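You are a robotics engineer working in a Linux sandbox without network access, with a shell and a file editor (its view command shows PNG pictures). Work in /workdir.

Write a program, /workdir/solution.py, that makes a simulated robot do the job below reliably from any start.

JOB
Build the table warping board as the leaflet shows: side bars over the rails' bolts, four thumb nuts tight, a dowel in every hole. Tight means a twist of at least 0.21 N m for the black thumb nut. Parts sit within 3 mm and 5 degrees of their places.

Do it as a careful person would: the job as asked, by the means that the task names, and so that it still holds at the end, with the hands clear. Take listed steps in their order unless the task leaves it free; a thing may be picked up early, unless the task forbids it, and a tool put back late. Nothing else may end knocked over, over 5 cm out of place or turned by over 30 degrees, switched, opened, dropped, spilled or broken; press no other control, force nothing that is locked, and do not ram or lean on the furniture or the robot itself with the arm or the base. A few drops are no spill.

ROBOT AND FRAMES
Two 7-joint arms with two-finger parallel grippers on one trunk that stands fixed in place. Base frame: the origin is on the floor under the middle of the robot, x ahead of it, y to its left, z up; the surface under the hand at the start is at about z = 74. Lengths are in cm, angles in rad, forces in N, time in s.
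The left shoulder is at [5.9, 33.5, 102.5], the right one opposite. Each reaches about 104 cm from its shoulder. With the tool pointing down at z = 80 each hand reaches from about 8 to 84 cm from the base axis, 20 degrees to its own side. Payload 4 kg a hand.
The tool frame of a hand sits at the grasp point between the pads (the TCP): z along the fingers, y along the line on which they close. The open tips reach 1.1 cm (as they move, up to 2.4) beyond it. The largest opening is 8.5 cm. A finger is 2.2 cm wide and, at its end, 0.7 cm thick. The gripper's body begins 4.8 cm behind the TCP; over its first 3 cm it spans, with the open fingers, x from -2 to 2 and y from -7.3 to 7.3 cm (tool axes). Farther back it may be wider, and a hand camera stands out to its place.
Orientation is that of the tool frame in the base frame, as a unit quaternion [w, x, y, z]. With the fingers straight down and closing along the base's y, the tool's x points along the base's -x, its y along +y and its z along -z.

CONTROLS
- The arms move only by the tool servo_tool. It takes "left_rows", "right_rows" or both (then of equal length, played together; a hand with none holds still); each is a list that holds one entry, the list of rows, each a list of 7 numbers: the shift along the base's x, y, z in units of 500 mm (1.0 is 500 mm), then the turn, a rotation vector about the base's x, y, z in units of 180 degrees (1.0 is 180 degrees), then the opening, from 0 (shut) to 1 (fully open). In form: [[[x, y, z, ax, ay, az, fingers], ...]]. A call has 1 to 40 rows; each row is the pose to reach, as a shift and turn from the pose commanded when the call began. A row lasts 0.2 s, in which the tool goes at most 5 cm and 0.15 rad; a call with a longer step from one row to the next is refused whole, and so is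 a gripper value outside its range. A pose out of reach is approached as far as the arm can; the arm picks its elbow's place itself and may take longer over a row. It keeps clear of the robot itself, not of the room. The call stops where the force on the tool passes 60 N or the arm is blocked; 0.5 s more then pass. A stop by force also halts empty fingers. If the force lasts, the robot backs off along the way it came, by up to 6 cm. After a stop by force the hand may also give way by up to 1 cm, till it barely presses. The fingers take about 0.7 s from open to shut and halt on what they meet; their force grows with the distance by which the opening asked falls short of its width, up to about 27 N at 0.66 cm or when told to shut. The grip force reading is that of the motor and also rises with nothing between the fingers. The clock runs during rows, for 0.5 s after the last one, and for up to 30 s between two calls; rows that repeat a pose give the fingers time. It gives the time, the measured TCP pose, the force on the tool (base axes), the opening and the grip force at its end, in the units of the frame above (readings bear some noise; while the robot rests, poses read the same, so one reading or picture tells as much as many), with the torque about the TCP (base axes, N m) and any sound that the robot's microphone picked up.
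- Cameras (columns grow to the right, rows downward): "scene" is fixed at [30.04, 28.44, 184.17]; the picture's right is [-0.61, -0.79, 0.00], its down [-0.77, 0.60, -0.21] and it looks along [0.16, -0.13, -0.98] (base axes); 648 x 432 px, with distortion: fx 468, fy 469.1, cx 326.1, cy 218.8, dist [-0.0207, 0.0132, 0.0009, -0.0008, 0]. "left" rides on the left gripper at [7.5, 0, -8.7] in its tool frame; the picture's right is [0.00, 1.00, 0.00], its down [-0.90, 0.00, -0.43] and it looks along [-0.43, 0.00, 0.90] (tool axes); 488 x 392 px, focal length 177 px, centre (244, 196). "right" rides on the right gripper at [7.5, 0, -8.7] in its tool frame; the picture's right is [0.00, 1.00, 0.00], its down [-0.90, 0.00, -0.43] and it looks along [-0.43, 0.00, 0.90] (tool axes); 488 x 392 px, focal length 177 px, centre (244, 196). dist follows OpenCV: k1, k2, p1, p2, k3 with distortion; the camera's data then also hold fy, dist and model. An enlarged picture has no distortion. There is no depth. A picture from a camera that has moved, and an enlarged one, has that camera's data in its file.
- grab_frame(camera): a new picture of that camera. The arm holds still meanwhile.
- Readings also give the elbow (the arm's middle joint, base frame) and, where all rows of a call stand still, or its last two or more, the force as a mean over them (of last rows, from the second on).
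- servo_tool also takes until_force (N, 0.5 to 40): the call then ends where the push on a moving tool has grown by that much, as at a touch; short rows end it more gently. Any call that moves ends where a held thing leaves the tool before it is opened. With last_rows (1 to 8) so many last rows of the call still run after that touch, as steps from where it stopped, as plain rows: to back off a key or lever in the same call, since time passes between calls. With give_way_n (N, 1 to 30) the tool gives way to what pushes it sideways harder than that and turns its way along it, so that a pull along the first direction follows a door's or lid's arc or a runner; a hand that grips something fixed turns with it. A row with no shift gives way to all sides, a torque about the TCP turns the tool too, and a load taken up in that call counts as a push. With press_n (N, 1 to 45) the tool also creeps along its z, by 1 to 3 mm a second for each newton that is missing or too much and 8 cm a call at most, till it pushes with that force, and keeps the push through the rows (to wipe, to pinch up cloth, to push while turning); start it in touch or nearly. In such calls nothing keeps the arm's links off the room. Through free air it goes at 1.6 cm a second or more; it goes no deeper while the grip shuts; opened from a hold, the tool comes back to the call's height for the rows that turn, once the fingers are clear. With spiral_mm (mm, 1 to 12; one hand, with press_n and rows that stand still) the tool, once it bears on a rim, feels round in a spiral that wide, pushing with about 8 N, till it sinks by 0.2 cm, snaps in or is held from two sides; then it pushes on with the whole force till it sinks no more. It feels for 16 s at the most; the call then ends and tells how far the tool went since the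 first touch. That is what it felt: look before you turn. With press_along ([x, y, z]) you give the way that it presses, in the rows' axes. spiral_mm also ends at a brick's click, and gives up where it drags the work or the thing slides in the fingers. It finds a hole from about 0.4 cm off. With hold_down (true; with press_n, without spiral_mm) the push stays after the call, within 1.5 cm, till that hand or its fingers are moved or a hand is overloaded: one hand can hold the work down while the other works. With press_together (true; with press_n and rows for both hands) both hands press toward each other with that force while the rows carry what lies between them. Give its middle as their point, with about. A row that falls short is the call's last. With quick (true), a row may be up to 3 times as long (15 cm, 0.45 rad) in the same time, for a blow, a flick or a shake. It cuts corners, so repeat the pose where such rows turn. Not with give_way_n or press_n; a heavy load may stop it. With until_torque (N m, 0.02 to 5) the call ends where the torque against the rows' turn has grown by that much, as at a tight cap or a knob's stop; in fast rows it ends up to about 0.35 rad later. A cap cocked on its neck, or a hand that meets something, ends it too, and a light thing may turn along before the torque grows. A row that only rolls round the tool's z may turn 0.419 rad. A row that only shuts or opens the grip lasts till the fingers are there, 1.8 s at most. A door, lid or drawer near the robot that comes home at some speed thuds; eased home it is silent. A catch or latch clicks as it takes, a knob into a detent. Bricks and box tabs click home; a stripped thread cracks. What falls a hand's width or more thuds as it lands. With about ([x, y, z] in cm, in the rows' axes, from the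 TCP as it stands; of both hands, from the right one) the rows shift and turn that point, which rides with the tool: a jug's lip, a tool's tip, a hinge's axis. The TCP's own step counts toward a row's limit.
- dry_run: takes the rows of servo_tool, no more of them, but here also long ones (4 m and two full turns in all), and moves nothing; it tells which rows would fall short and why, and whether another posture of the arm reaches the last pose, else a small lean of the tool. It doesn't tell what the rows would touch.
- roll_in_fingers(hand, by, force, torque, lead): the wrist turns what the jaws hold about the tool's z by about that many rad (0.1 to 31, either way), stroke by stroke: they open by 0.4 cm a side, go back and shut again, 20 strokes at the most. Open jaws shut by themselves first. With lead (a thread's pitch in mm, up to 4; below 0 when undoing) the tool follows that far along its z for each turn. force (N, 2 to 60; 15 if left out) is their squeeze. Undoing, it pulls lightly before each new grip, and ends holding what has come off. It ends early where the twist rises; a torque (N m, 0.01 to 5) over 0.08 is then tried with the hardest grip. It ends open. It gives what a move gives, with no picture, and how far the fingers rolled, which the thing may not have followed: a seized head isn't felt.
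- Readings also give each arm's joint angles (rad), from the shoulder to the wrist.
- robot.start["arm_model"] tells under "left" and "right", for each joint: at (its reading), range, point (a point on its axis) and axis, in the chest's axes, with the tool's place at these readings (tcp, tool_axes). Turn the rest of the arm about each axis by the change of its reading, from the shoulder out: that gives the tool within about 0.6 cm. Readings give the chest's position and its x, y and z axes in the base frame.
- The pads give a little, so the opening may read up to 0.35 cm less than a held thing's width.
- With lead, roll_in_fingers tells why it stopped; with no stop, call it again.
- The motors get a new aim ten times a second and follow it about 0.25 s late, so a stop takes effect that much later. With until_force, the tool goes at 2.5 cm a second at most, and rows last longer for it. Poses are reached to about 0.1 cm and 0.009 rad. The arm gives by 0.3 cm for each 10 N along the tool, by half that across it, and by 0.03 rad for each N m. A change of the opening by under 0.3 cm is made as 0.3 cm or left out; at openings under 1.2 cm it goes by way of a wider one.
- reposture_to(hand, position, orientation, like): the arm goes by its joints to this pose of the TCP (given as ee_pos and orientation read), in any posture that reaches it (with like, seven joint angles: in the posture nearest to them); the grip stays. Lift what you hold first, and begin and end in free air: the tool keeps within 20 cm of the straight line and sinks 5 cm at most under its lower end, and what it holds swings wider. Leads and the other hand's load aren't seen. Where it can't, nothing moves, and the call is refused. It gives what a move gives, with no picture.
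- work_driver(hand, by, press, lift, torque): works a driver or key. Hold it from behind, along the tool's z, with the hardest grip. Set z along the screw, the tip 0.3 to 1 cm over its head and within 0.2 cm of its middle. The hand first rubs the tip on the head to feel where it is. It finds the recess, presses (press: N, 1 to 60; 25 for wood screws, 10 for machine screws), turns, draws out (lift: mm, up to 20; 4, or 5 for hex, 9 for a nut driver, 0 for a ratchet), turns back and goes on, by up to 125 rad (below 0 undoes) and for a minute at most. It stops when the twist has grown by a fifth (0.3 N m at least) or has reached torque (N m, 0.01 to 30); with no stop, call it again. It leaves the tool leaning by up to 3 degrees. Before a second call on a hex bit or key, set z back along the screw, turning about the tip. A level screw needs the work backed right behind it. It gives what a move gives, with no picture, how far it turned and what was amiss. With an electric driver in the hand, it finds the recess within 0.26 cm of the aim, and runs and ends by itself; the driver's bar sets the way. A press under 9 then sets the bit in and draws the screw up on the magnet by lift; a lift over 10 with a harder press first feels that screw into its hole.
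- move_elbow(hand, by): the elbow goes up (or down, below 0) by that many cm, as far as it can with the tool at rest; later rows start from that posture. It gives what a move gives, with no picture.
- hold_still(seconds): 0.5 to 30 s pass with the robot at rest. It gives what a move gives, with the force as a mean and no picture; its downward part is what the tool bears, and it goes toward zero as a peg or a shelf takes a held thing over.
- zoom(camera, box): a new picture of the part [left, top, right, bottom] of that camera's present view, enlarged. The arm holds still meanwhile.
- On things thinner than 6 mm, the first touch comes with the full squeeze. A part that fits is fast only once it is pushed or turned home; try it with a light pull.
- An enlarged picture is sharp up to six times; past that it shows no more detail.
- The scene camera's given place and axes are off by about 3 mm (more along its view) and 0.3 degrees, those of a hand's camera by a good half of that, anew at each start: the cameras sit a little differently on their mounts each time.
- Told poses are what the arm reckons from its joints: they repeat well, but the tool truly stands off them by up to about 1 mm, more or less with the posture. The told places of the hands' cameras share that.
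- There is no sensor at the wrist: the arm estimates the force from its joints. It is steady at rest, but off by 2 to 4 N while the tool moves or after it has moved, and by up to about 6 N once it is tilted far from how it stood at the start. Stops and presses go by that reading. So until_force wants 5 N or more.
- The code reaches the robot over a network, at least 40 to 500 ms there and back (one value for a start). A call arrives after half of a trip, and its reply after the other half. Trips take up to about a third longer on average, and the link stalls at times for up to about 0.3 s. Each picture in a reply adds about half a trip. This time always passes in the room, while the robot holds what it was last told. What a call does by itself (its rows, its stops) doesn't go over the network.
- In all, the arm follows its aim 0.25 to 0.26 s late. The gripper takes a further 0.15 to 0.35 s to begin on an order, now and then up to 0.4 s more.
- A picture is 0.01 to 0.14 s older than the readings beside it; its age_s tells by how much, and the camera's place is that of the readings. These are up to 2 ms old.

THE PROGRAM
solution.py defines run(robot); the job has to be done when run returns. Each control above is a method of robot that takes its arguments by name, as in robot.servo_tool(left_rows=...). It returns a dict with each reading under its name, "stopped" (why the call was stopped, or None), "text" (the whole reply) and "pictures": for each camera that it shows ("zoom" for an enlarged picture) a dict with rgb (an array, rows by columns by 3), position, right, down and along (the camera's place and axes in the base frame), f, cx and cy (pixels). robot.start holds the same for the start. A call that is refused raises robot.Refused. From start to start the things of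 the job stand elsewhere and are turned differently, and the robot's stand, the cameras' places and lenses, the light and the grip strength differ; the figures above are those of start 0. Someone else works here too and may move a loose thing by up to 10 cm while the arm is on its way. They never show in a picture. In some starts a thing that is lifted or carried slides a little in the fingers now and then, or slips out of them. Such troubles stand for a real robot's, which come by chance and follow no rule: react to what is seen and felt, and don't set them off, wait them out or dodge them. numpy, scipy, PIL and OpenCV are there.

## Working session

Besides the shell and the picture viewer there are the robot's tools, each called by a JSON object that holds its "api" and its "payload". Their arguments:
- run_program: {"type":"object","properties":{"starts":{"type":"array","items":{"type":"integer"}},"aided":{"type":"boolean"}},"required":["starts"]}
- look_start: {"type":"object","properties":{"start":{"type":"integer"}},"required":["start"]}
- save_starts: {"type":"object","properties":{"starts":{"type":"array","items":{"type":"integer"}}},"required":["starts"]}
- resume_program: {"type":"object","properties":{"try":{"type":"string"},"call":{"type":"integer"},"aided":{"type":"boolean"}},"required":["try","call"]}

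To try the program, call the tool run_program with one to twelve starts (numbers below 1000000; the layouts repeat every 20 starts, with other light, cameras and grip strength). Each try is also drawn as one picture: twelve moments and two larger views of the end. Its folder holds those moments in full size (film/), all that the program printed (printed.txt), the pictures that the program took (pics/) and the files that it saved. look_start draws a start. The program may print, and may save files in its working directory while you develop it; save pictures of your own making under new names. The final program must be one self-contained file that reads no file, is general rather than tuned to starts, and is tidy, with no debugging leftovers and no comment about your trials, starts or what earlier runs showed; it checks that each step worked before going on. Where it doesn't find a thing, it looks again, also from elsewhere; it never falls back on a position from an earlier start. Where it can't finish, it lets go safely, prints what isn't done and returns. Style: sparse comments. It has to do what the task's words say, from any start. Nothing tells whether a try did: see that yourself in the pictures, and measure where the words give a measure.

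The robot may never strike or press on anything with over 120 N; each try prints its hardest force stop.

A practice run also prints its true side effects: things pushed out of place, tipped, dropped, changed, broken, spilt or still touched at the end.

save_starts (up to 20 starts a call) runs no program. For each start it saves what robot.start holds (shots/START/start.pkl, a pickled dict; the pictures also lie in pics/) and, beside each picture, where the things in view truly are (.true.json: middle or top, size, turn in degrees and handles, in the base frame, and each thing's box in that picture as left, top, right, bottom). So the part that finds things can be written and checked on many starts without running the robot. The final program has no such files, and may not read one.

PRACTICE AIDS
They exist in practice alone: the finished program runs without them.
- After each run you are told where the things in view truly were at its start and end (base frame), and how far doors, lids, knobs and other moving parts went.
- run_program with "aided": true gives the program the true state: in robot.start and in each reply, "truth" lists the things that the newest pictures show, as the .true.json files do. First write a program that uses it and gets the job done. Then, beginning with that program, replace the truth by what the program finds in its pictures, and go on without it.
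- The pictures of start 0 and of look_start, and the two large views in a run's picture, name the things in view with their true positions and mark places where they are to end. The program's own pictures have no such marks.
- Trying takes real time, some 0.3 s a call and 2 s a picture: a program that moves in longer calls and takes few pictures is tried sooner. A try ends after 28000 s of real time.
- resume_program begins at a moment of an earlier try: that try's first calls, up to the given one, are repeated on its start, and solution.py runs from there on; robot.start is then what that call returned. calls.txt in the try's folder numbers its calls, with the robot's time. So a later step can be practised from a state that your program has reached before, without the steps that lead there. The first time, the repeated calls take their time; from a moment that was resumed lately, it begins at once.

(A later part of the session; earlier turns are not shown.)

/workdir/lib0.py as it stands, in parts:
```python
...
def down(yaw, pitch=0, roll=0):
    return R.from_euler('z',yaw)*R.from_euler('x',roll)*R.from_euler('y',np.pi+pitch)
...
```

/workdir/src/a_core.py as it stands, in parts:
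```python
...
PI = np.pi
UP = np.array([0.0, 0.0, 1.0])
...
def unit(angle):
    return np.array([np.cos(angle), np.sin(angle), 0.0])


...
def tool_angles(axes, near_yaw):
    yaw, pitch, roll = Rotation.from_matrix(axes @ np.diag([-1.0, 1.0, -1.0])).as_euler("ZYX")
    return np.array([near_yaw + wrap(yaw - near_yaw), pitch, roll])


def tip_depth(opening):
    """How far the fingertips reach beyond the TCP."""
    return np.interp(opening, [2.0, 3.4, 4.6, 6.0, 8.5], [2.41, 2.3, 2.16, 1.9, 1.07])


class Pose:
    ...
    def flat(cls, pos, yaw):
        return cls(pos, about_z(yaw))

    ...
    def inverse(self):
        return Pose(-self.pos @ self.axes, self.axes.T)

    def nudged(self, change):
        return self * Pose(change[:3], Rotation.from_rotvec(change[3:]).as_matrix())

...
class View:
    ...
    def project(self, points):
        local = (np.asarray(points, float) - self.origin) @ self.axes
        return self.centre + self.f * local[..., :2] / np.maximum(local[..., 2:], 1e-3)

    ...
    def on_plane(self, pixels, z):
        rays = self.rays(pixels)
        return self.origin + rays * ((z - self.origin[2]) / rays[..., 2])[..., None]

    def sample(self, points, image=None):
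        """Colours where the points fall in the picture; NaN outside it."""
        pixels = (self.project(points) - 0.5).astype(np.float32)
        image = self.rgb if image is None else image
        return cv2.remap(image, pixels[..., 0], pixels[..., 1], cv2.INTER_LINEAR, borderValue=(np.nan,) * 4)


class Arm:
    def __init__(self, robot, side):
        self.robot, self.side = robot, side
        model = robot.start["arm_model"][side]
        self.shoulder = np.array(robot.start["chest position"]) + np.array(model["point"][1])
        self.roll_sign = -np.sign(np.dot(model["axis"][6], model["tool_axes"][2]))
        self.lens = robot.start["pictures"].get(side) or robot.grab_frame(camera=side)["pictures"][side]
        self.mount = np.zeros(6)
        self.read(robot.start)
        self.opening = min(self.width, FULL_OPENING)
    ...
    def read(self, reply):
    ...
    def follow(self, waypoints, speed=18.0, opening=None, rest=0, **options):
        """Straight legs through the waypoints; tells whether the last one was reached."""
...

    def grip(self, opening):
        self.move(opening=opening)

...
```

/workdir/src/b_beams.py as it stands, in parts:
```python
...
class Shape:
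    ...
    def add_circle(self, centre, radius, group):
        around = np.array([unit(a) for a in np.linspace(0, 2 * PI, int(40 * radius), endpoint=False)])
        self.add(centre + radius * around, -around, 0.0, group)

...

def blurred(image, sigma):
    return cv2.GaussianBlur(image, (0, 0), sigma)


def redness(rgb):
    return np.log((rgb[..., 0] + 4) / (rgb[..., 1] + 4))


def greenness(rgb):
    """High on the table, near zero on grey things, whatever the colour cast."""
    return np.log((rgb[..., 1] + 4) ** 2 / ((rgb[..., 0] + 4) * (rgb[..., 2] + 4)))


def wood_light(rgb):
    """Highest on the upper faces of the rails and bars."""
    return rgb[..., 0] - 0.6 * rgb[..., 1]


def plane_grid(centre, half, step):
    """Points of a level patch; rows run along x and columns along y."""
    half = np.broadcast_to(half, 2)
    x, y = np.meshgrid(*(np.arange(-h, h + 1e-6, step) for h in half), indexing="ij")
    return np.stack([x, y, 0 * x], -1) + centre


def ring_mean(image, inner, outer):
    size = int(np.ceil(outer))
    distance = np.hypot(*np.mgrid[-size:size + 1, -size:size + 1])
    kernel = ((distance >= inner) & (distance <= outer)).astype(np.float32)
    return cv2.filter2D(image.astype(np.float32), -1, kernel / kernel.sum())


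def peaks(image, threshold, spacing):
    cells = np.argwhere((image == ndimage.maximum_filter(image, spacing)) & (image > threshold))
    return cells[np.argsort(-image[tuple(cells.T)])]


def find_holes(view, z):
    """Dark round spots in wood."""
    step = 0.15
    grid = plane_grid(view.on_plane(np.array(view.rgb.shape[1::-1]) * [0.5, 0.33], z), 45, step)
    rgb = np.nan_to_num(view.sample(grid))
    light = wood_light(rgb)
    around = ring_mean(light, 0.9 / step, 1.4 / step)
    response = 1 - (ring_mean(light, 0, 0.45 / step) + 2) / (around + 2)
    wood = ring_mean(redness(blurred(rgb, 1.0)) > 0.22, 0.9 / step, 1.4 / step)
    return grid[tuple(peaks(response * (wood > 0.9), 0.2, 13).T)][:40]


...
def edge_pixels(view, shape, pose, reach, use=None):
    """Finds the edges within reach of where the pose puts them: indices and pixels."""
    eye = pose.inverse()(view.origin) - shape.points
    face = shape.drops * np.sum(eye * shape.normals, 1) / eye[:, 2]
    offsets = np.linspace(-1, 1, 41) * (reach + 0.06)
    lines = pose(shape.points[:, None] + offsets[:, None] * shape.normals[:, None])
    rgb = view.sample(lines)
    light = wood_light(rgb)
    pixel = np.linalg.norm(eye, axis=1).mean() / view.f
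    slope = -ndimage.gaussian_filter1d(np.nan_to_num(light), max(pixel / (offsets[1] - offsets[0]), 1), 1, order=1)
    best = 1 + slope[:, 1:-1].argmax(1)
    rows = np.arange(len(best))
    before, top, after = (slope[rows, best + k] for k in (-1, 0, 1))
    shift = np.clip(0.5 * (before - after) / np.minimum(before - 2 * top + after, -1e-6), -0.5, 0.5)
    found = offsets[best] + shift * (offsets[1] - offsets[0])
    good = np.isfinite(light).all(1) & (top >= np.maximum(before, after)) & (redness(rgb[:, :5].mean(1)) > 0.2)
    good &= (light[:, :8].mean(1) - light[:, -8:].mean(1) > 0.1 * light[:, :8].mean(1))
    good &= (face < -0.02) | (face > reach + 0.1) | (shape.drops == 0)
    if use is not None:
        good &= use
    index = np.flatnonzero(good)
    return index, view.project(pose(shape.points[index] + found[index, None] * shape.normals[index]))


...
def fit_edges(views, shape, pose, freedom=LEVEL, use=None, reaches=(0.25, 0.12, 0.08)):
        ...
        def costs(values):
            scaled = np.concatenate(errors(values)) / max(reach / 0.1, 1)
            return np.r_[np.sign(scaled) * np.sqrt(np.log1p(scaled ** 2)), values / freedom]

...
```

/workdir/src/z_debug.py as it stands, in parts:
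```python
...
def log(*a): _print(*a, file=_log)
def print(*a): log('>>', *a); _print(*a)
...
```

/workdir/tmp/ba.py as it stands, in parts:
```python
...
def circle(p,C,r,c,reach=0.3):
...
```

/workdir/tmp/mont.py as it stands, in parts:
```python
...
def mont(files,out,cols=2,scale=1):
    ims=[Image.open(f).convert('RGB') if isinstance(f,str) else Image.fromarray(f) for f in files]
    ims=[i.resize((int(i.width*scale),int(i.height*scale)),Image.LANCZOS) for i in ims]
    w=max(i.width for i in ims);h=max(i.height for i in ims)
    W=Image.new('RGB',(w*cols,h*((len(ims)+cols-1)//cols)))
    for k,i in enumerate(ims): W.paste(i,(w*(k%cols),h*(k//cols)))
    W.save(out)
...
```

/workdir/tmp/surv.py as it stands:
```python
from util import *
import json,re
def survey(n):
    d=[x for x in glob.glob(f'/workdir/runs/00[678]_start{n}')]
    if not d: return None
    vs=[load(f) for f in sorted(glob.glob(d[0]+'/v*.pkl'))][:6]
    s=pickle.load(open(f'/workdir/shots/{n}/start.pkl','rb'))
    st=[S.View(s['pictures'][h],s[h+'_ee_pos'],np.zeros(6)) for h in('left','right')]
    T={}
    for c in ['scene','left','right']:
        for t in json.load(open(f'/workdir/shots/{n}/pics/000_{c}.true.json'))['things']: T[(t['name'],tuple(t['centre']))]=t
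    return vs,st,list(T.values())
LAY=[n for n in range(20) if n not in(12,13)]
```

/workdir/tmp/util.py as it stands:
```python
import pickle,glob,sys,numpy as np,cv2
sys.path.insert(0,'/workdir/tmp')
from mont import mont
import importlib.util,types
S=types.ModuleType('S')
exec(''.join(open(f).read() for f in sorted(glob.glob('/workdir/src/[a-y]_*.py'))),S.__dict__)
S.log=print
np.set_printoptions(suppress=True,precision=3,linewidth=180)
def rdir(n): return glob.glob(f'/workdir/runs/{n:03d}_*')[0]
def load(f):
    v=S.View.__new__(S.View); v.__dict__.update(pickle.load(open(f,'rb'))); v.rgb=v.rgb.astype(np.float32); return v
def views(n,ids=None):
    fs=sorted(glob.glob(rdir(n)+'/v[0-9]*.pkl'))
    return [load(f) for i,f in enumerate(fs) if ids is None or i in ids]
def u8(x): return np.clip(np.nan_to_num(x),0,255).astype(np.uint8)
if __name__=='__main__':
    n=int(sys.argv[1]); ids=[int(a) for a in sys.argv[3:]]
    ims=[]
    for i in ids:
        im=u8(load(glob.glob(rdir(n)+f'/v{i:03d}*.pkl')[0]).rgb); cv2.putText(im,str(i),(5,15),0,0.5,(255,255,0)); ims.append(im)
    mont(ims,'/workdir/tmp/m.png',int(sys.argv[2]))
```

View /workdir/tmp/m.png

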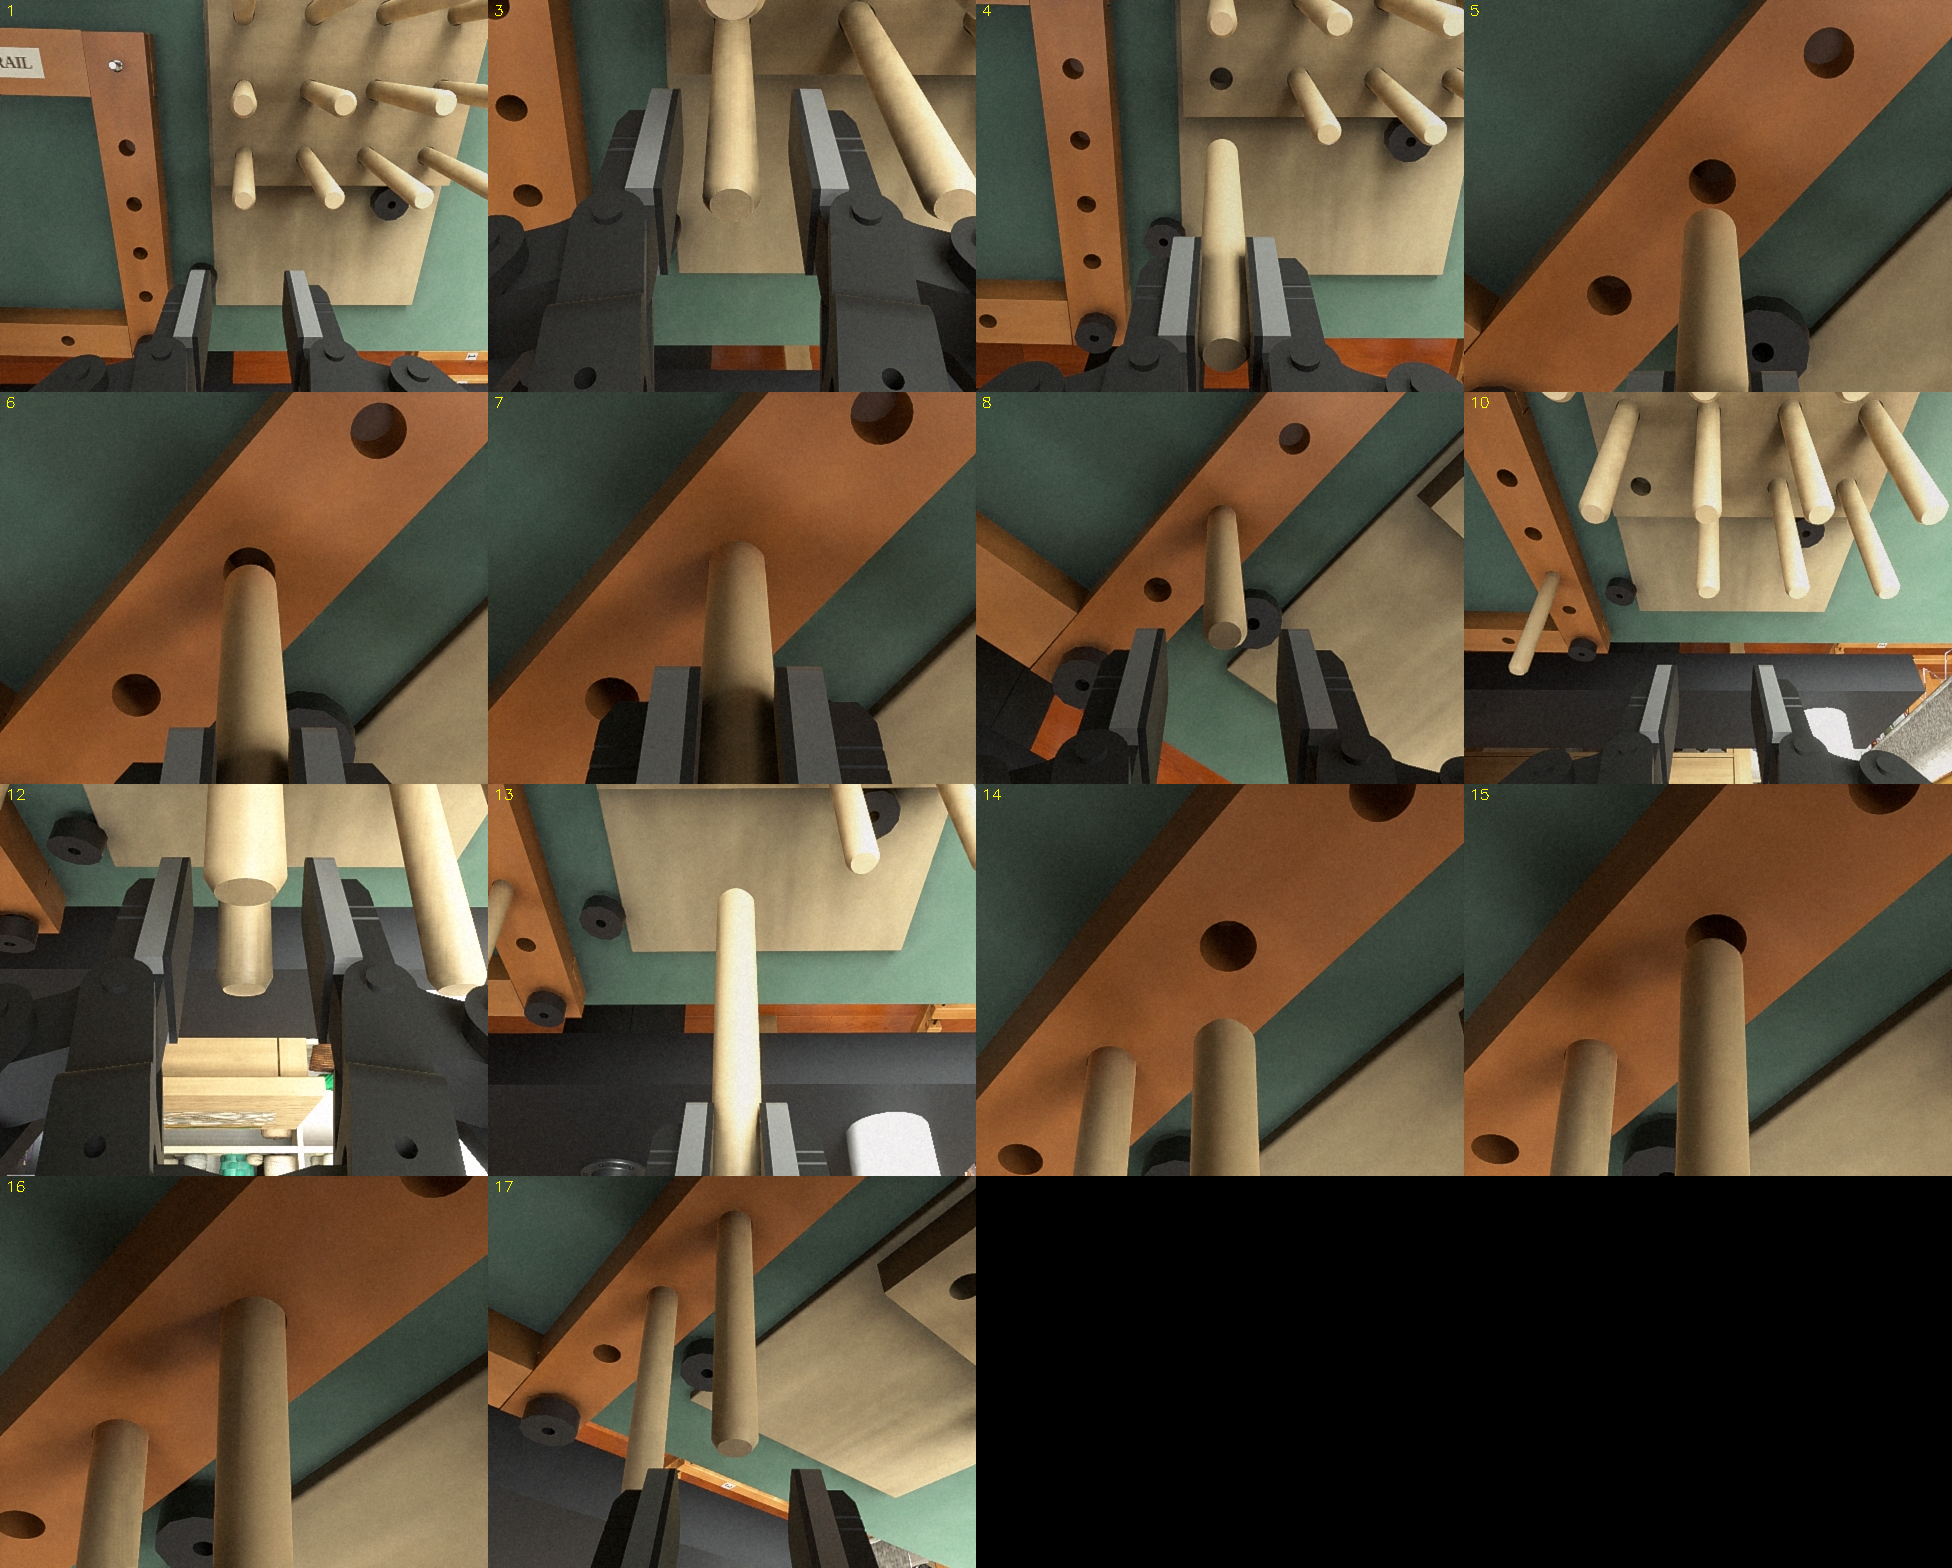

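```bash
cd /workdir
python3 - <<'EOF'
s=open('/workdir/src/a_core.py').read()
s=s.replace('''class Arm:
''','''    def in_front(self, points):
        """Whether the points lie in the part of the picture that the gripper leaves free."""
        local = (points - self.origin) @ self.axes
        return local[..., 1] < 0.13 * local[..., 2]

    def patch(self, z, step, half=45):
        """A level grid over what the picture shows."""
        width, height = self.rgb.shape[1::-1]
        return plane_grid(self.on_plane([width / 2, height / 3], z), min(half * 200 / self.f + 4, half), step)


class Arm:
''').replace('''borderValue=(np.nan,) * 4)


    def in_front''','''borderValue=(np.nan,) * 4)

    def in_front''')
s=s.replace('''    def grip(self, opening):''','''    def travel(self, target, height, **options):
        """Up to the height, across and down."""
        start, end = self.aim.copy(), target.copy()
        start[2], end[2] = max(start[2], height), max(end[2], height)
        legs = [b for a, b in zip((self.aim, start, end), (start, end, target)) if np.abs(b - a).max() > 1e-6]
        return self.follow(legs or [target], **options)

    def grip(self, opening):''')
s=s.replace('''def tip_depth(''','''def circle(count):
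    return np.array([unit(angle) for angle in np.linspace(0, 2 * PI, count, endpoint=False)])


def plane_grid(centre, half, step):
    """Points of a level patch; rows run along x and columns along y."""
    half = np.broadcast_to(half, 2)
    x, y = np.meshgrid(*(np.arange(-h, h + 1e-6, step) for h in half), indexing="ij")
    return np.stack([x, y, 0 * x], -1) + centre


def apart(a, b):
    """Level distance."""
    return np.linalg.norm(np.asarray(a)[..., :2] - np.asarray(b)[..., :2], axis=-1)


def tip_depth(''')
open('/workdir/src/a_core.py','w').write(s)

b=open('/workdir/src/b_beams.py').read()
i=b.index('def blurred'); j=b.index('def find_holes')
b=b[:i]+b[j:]
b=b.replace("    grid = plane_grid(view.on_plane(np.array(view.rgb.shape[1::-1]) * [0.5, 0.33], z), 45, step)\n","    grid = view.patch(z, step)\n")
b=b.replace("around = np.array([unit(a) for a in np.linspace(0, 2 * PI, int(40 * radius), endpoint=False)])","around = circle(int(40 * radius))")
i=b.index('    slope = -ndimage'); j=b.index('    good &= (light[:, :8]')
b=b[:i]+'''    found, good = steepest(-light, offsets, pixel)
    good &= redness(rgb[:, :5].mean(1)) > 0.2
'''+b[j:]
b=b.replace('''            scaled = np.concatenate(errors(values)) / max(reach / 0.1, 1)
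            return np.r_[np.sign(scaled) * np.sqrt(np.log1p(scaled ** 2)), values / freedom]''','''            return np.r_[soften(np.concatenate(errors(values)) / max(reach / 0.1, 1)), values / freedom]''')
open('/workdir/src/b_beams.py','w').write(b)
open('/workdir/src/a_image.py','w').write('''

def blurred(image, sigma):
    return cv2.GaussianBlur(image, (0, 0), sigma)


def brightness(rgb):
    return np.log(rgb.mean(-1) + 6)


def redness(rgb):
    return np.log((rgb[..., 0] + 4) / (rgb[..., 1] + 4))


def greenness(rgb):
    """High on the table, near zero on grey things, whatever the colour cast."""
    return np.log((rgb[..., 1] + 4) ** 2 / ((rgb[..., 0] + 4) * (rgb[..., 2] + 4)))


def wood_light(rgb):
    """Highest on the upper faces of the rails and bars."""
    return rgb[..., 0] - 0.6 * rgb[..., 1]


def paleness(rgb):
    """Higher on the dowels than on their rack, also in glaring light."""
    return np.log(0.3 * rgb[..., 1] + 0.7 * rgb[..., 2] + 6)


def tint(rgb):
    """Colour as brightness and two hues, scaled so that 1 is a clear difference."""
    return np.stack([brightness(rgb) / 0.25, redness(rgb) / 0.14, greenness(rgb) / 0.22], -1)


def ring_mean(image, inner, outer):
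    size = int(np.ceil(outer))
    distance = np.hypot(*np.mgrid[-size:size + 1, -size:size + 1])
    kernel = ((distance >= inner) & (distance <= outer)).astype(np.float32)
    return cv2.filter2D(image.astype(np.float32), -1, kernel / kernel.sum())


def shifted_round(image, radius, count):
    """For each cell, the values on a circle around it."""
    return np.stack([np.roll(image, np.round(radius * way[:2]).astype(int), (0, 1)) for way in circle(count)])


def peaks(image, threshold, spacing):
    cells = np.argwhere((image == ndimage.maximum_filter(image, spacing)) & (image > threshold))
    return tuple(cells[np.argsort(-image[tuple(cells.T)])].T)


def summit(values, offsets):
    """Where each row of values peaks, and whether that is a true peak."""
    best = 1 + values[:, 1:-1].argmax(1)
    before, top, after = (values[np.arange(len(best)), best + k] for k in (-1, 0, 1))
    shift = np.clip(0.5 * (before - after) / np.minimum(before - 2 * top + after, -1e-6), -0.5, 0.5)
    return offsets[best] + shift * (offsets[1] - offsets[0]), top >= np.maximum(before, after)


def slopes(profiles, offsets, blur):
    sigma = max(blur / (offsets[1] - offsets[0]), 1)
    return ndimage.gaussian_filter1d(np.nan_to_num(profiles), sigma, 1, order=1, mode="nearest")


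def steepest(profiles, offsets, blur):
    """Where each profile rises most steeply, and whether that can be trusted."""
    found, good = summit(slopes(profiles, offsets, blur), offsets)
    return found, good & np.isfinite(profiles).all(1)


def soften(errors):
    """Keeps stray edge points from pulling a fit."""
    return np.sign(errors) * np.sqrt(np.log1p(errors ** 2))


def fit_circle(view, image, centre, radius, search):
    """The level circle near the centre where the image rises going outward, and the share of it that shows."""
    pixel = np.linalg.norm(view.origin - centre) / view.f
    around = circle(40)
    spots = plane_grid(centre, search, 0.06).reshape(-1, 1, 3)
    inner, outer = (view.sample(spots + (radius + gap) * around, image) for gap in (-0.1, 0.1))
    rise = np.nan_to_num(outer - inner)
    centre = spots[np.argmax(np.clip(rise, None, np.percentile(rise, 97)).mean(1)), 0]
    for reach in (0.16, 0.1):
        offsets = np.linspace(-1, 1, 31) * (reach + pixel)
        profiles = view.sample(centre + around[:, None] * (radius + offsets)[:, None], image)
        found, good = steepest(profiles, offsets, 1.2 * pixel)
        good &= profiles[:, -6:].mean(1) - profiles[:, :6].mean(1) > 0.08
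        ways = np.c_[around[:, :2], np.ones(40)][good]
        fit = least_squares(lambda v: np.r_[soften((ways @ v - found[good]) / 0.03), v / [1, 1, 0.02]], np.zeros(3))
        centre = centre + [*fit.x[:2], 0]
    return centre, np.sum(np.abs(ways @ fit.x - found[good]) < 0.03 + 0.5 * pixel) / 40
''')
b=open('/workdir/src/b_beams.py').read()
b=b.replace("return grid[tuple(peaks(response * (wood > 0.9), 0.2, 13).T)][:40]","return grid[peaks(response * (wood > 0.9), 0.2, 13)][:40]")
open('/workdir/src/b_beams.py','w').write(b)
EOF
cat > src/d_nuts.py <<'EOF'


NUT_RADIUS, NUT_HEIGHT, NUT_BORE = 1.365, 1.5, 0.34


def grey_level(view):
    """Greenness of the table in this picture; grey things lie far below it."""
    green, red = (feature(blurred(view.rgb, 1.5)[::3, ::3]) for feature in (greenness, redness))
    table = (green > 0.22) & (red < 0.03)
    return (np.median(green[table]), np.median(red[table])) if table.mean() > 0.02 else (0.4, -0.18)


def spot_nuts(view, z):
    """Grey discs that differ from their ground on all sides, likeliest first."""
    step = 0.2
    grid = view.patch(z, step)
    rgb = view.sample(grid, blurred(view.rgb, max(view.f / 400, 0.5)))
    seen = np.isfinite(rgb[..., 0]) & view.in_front(grid)
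    colours = tint(np.nan_to_num(rgb)).astype(np.float32)
    disc = ring_mean(colours, 0.5 / step, 1.1 / step)
    uneven = np.sqrt(np.maximum(ring_mean(colours ** 2, 0.5 / step, 1.1 / step) - disc ** 2, 0).sum(-1))
    outside = shifted_round(blurred(colours, 0.8), 2.0 / step, 16) - disc
    change = np.hypot(outside[..., 1], outside[..., 2]) + np.clip(outside[..., 0], -1, 1) / 2
    change = np.minimum(change, 2.5) * shifted_round(seen, 2.0 / step, 16)
    grey = (np.abs(disc[..., 2]) < 0.9) & (np.abs(disc[..., 1] - 0.2) < 1.6) & (disc[..., 0] < np.log(170) / 0.25)
    score = (np.sort(change, 0)[2:9].mean(0) - 0.7 * uneven) * grey * (ring_mean(seen, 0, 1.3 / step) > 0.99)
    cells = peaks(blurred(score, 1.0), 0.5, 13)
    return grid[cells], score[cells]


def nut_edges(view, pose, reach):
    """The rim and the bore of a nut's top face near a pose: their radii and pixels."""
    around = circle(48)
    pixel = np.linalg.norm(view.origin - pose.pos) / view.f
    colours = tint(blurred(view.rgb, 1.2))
    face = np.median(np.nan_to_num(view.sample(pose(around[:, None] * [[0.6], [0.75], [0.9]]), colours)), (0, 1))
    foreign = np.tanh(np.sum((colours - face) ** 2, -1))
    radii = np.r_[np.full(48, NUT_RADIUS), np.full(24, NUT_BORE)]
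    outward = np.where(radii > 1, 1, -1)
    around = np.vstack([around, around[::2]])
    offsets = np.linspace(-1, 1, 41) * (reach + 2 * pixel)
    spans = np.clip(radii[:, None] + outward[:, None] * offsets, 0, None)
    profiles = view.sample(pose(around[:, None] * spans[..., None]), foreign)
    found, good = steepest(profiles, offsets, 1.5 * pixel)
    good &= profiles[:, -12:].mean(1) - profiles[:, :8].mean(1) > 0.2
    return radii[good], view.project(pose(around * (radii + outward * found)[:, None]))[good]


def fit_nut(views, pose, freedom, reaches=(0.4, 0.2, 0.1)):
    """Refines the pose of a nut's top face; also gives the least shares of its rim and bore that a view shows."""
    start, change = pose, np.zeros(6)
    for reach in reaches:
        seen = [(view, *nut_edges(view, pose, reach)) for view in views]

        def errors(values):
            trial, misses = start.nudged(values), []
            for view, radii, pixels in seen:
                eye, rays = trial.inverse()(view.origin), view.rays(pixels) @ trial.axes
                misses.append(np.linalg.norm(eye[:2] - rays[:, :2] * eye[2] / rays[:, 2:], axis=1) - radii)
            return misses

        change = least_squares(lambda v: np.r_[soften(np.concatenate(errors(v)) / (0.3 * reach)), v / freedom],
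                               change, max_nfev=25).x
        pose = start.nudged(change)
    fitting = [radii[np.abs(error) < 0.08] for (_, radii, _), error in zip(seen, errors(change))]
    return pose, min(np.sum(radii > 1) for radii in fitting) / 48, min(np.sum(radii < 1) for radii in fitting) / 24
EOF
cat > src/e_dowels.py <<'EOF'


DOWEL_LENGTH, DOWEL_RADIUS, HOLE_DEPTH, RACK_FOOT = 11.0, 0.6, 1.8, 0.8
DOWEL_SKIN = np.vstack([radius * circle(36) + height * UP
                        for radius, height in ((0.46, 0), (0.6, 0.3), (0.6, 10.7), (0.46, 11))])


def spot_dowels(views, centre, half):
    """Tops of standing dowels at the height of the centre: pale spots on which the views agree."""
    step = 0.12
    grid = plane_grid(centre, half, step)
    scores = []
    for view in views:
        rgb = view.sample(grid)
        seen = ring_mean(np.isfinite(rgb[..., 0]) & view.in_front(grid), 0, 1.1 / step) > 0.99
        rgb = np.nan_to_num(rgb)
        light, disc = blurred(paleness(rgb), 1.0), ring_mean(rgb, 0, 0.4 / step)
        birch = (redness(disc) > -0.1) & (redness(disc) < 0.33) & (disc[..., 0] > 1.02 * disc[..., 2])
        rise = paleness(disc) - np.sort(shifted_round(light, 0.95 / step, 16), 0)[8:11].mean(0)
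        scores.append(np.where(seen, rise * birch, np.inf))
    score = np.where(np.isfinite(scores).sum(0) >= 2, np.min(scores, 0), 0)
    cells = peaks(blurred(score, 1.5), 0.07, 29)
    return grid[cells], score[cells]


def dowel_outline(view, pose):
    """Points on the outline of a dowel, in its own frame, and their outward directions in the picture."""
    pixels = view.project(pose(DOWEL_SKIN))
    hull = cv2.convexHull(pixels.astype(np.float32), returnPoints=False).ravel()
    points, normals = [], []
    for a, b in zip(hull, np.roll(hull, -1)):
        count = int(np.linalg.norm(DOWEL_SKIN[b] - DOWEL_SKIN[a]) / 0.4) + 1
        points += [DOWEL_SKIN[a] + (k + 0.5) / count * (DOWEL_SKIN[b] - DOWEL_SKIN[a]) for k in range(count)]
        side = pixels[b] - pixels[a]
        normals += [np.array([side[1], -side[0]]) / (np.linalg.norm(side) + 1e-9)] * count
    return np.array(points), np.array(normals)


def colour_steps(colours, pixels, normals, offsets):
    """How sharply the colour changes along the normals."""
    lines = (pixels[:, None] + offsets[:, None] * normals[:, None] - 0.5).astype(np.float32)
    profiles = cv2.remap(colours, lines[..., 0], lines[..., 1], cv2.INTER_LINEAR, borderMode=cv2.BORDER_REPLICATE)
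    return np.linalg.norm(slopes(profiles, offsets, 1.3), axis=-1) / (offsets[1] - offsets[0])


def outline_match(view, colours, pose, reach):
    """How clearly the picture has edges along a dowel's sides, lower end and upper end (each up to 1)."""
    points, normals = dowel_outline(view, pose)
    steps = colour_steps(colours, view.project(pose(points)), normals, np.arange(-reach - 3.0, reach + 3.5))
    edges = np.minimum(steps[:, 3:-3].max(1) / 0.3, 1)
    lower, upper = points[:, 2] < 0.31, points[:, 2] > 10.69
    return np.array([edges[part].mean() if part.any() else 0.0 for part in (~lower & ~upper, lower, upper)])


def fit_dowel(views, pose, freedom, reaches=(0.25, 0.12, 0.07)):
    """Refines a dowel's pose (origin at its lower end); freedom holds for its upper end."""
    upper = Pose.flat((DOWEL_LENGTH - 1.5) * UP, 0)
    start, change = pose * upper, np.zeros(6)
    colours = [tint(blurred(view.rgb, 0.8)) for view in views]
    for reach in reaches:
        seen = []
        for view, image in zip(views, colours):
            points, normals = dowel_outline(view, pose)
            pixels = view.project(pose(points))
            scale = view.f / np.linalg.norm(view.origin - pose(DOWEL_LENGTH / 2 * UP))
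            offsets = np.linspace(-1, 1, 41) * (reach * scale + 1.5)
            steps = colour_steps(image, pixels, normals, offsets)
            found, good = summit(steps, offsets)
            good &= steps.max(1) > 0.08
            seen.append((view, points[good], normals[good], (pixels + found[:, None] * normals)[good], scale))

        def errors(values):
            trial = start.nudged(values) * upper.inverse()
            return np.concatenate([np.sum((view.project(trial(points)) - pixels) * normals, 1) / scale
                                   for view, points, normals, pixels, scale in seen])

        change = least_squares(lambda v: np.r_[soften(errors(v) / (0.3 * reach)), v / freedom], change,
                               x_scale=[1, 1, 1, 0.1, 0.1, 0.1], max_nfev=25).x
        pose = start.nudged(change) * upper.inverse()
    return pose
EOF
cat > tmp/a6.py <<'EOF'
from surv import *
ims=[]
for n in LAY:
    vs,st,T=survey(n)
    v=vs[1]
    P,sc=S.spot_nuts(v,75.8)
    P2,sc2=S.spot_nuts(vs[2],75.8)
    D=np.array([t['centre'] for t in T if t['name']=='birch dowel'])
    Q,qs=S.spot_dowels([vs[1],vs[4],st[1]],np.array([45,-15,85.8]),25)
    d=S.apart(Q[:,None],D[None]).min(1)
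    print(n,[(round(p[0]),round(p[1]),round(float(s),1)) for p,s in zip(P,sc)],'|',sc2.round(1),'D',(d<0.7).sum(),qs[d<0.7].min().round(2),d[d<.7].max().round(2),qs[d>=0.7].round(2))
vs=views(18,[4,5,6,13,14,15])
for v,p in zip(vs,[0,0,0,-.5,-.5,-.5]):
    hand=S.Pose(v.tcp,v.tool)
    P=S.Pose.flat(hand([0,0,.9])-9.5*S.UP,0)
    P=S.Pose.flat(P.pos,S.tool_angles(v.tool,3)[0])
    Q=S.fit_dowel([v],P,np.array([.3,.05,.3,.005,.05,.01]))
    print((P.inverse()*Q).pos,(P.inverse()*Q).axes[:,2],S.outline_match(v,S.tint(S.blurred(v.rgb,.8)),Q,1))
    im=u8(v.rgb).copy()
    for u in v.project(Q(S.dowel_outline(v,Q)[0])): cv2.circle(im,tuple(u.astype(int)),1,(0,0,255),-1)
    ims.append(im[:,130:360])
mont(ims,'m.png',6)
EOF
cd tmp && python3 a6.py
```

```text
0 [(61, -29, 1.9), (38, -7, 1.7), (45, -23, 1.3), (40, -15, 1.2), (29, 13, 0.7), (57, 22, 0.9), (57, 20, 0.7), (57, -3, 0.7)] | [1.8 1.4 1.3] D 10 0.28 0.5 []
1 [(33, -13, 0.9), (32, -28, 0.7), (68, -2, 0.7), (29, -20, 0.6), (30, -59, 0.8)] | [1.2 1.1 1.1] D 12 0.11 0.51 [0.42 0.11]
2 [(38, -25, 2.1), (32, -4, 1.0), (31, -15, 1.0)] | [2.4 1.3 1.3] D 12 0.28 0.21 [0.11]
3 [(34, -29, 1.9), (38, -8, 1.0), (38, -16, 1.0), (30, -22, 0.9)] | [2.4 1.3 1.2 1.2 0.8] D 12 0.3 0.22 []
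4 [(37, -30, 2.1), (34, -21, 1.6), (35, -10, 1.4), (42, -16, 1.1), (29, -47, 0.9), (29, -44, 0.8), (59, 23, 0.9), (44, -56, 0.8), (29, -26, 0.9), (29, -33, 0.9), (35, -56, 0.7), (29, -37, 0.8), (29, -29, 0.8), (29, 21, 0.7), (55, -4, 0.7)] | [2.4 1.9 1.6 1.3] D 10 0.28 0.44 []
5 [(42, -23, 1.7), (33, -2, 1.2), (32, -10, 1.0)] | [1.8 1.6 1.3] D 12 0.34 0.32 [0.21]
6 [(46, -35, 1.9), (29, -35, 1.1), (34, -15, 1.1)] | [2.1 1.7 1.2] D 8 0.12 0.59 [0.17 0.16]
7 [(33, -12, 1.5), (29, -31, 1.3), (29, -19, 1.1), (40, -27, 0.9), (47, 4, 0.9), (49, 8, 0.8)] | [1.8 1.7 1.5 1.1 1.  1. ] D 12 0.17 0.22 []
8 [(48, -18, 1.5), (31, 3, 1.2), (42, -46, 0.9), (46, -46, 0.8), (32, -46, 0.8), (29, -15, 0.7), (49, -46, 0.8), (36, -46, 0.9)] | [1.6 1.5 1.2] D 12 0.33 0.39 []
9 [(35, -28, 2.0), (59, -29, 2.0), (36, -7, 1.2), (43, -26, 1.2), (29, -40, 0.9), (29, -26, 0.8), (29, -47, 0.7), (29, -33, 0.8), (29, -43, 0.7), (29, -29, 0.7), (65, -55, 0.8), (29, -37, 0.7), (44, -55, 0.7), (36, -55, 0.6), (29, -21, 0.6)] | [2.3 2.  1.6 1.5 0.7 0.6] D 10 0.24 0.46 []
10 [(34, -30, 2.1), (32, -9, 1.0), (33, -24, 0.9), (36, -55, 0.8), (50, -26, 0.6)] | [2.4 1.2 1.1] D 12 0.27 0.21 [0.55 0.19 0.24]
11 [(35, -23, 1.2), (32, -4, 1.0), (29, -22, 0.5)] | [1.5 1.2 0.6] D 12 0.24 0.21 [0.11]
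14 [(47, -20, 1.8), (37, -2, 1.0), (31, -46, 0.9), (38, -46, 0.9), (29, -5, 0.8), (38, -15, 0.8), (35, -46, 0.8), (44, -46, 0.6), (57, 7, 0.9), (54, 11, 0.7), (56, 1, 0.7), (58, 13, 0.7)] | [2.2 1.4 1.3 1.3 0.6] D 12 0.27 0.37 []
15 [(44, -25, 2.0), (31, -2, 1.2), (34, -15, 1.0)] | [2.3 1.5 1.2] D 12 0.1 0.66 []
16 [(44, -28, 1.7), (30, -7, 1.1), (32, -19, 1.1), (67, 6, 0.7)] | [1.8 1.4 1.3] D 12 0.37 0.31 [0.35]
17 [(43, -21, 1.0), (37, -8, 0.9), (37, -22, 1.0), (42, -50, 0.8)] | [1.3 1.2 1.2 0.7] D 12 0.18 0.41 []
18 [(67, -14, 2.1), (34, -19, 2.0), (36, 1, 1.8), (42, -16, 1.1), (46, -46, 0.8), (49, -46, 0.7), (54, -46, 0.8)] | [2.4 2.1 1.3] D 12 0.38 0.3 []
19 [(36, -25, 2.2), (29, -4, 1.0), (34, -14, 0.9)] | [2.4 1.2 1. ] D 12 0.3 0.34 []
[ 0.062  0.006 -0.152] [ 0.012 -0.004  1.   ] [0.908 0.974 1.   ]
[ 0.048 -0.048  0.097] [-0.     0.002  1.   ] [0.928 0.956 0.498]
[ 0.136  0.01  -0.226] [-0.006  0.004  1.   ] [0.928 0.957 0.673]
[-0.16   0.052  0.203] [ 0.013 -0.006  1.   ] [0.957 0.9   0.354]
[-0.03   0.006  0.001] [ 0.06  -0.002  0.998] [0.686 1.    0.226]
[-0.11   0.019  0.101] [ 0.042 -0.006  0.999] [0.822 0.888 0.243]
```

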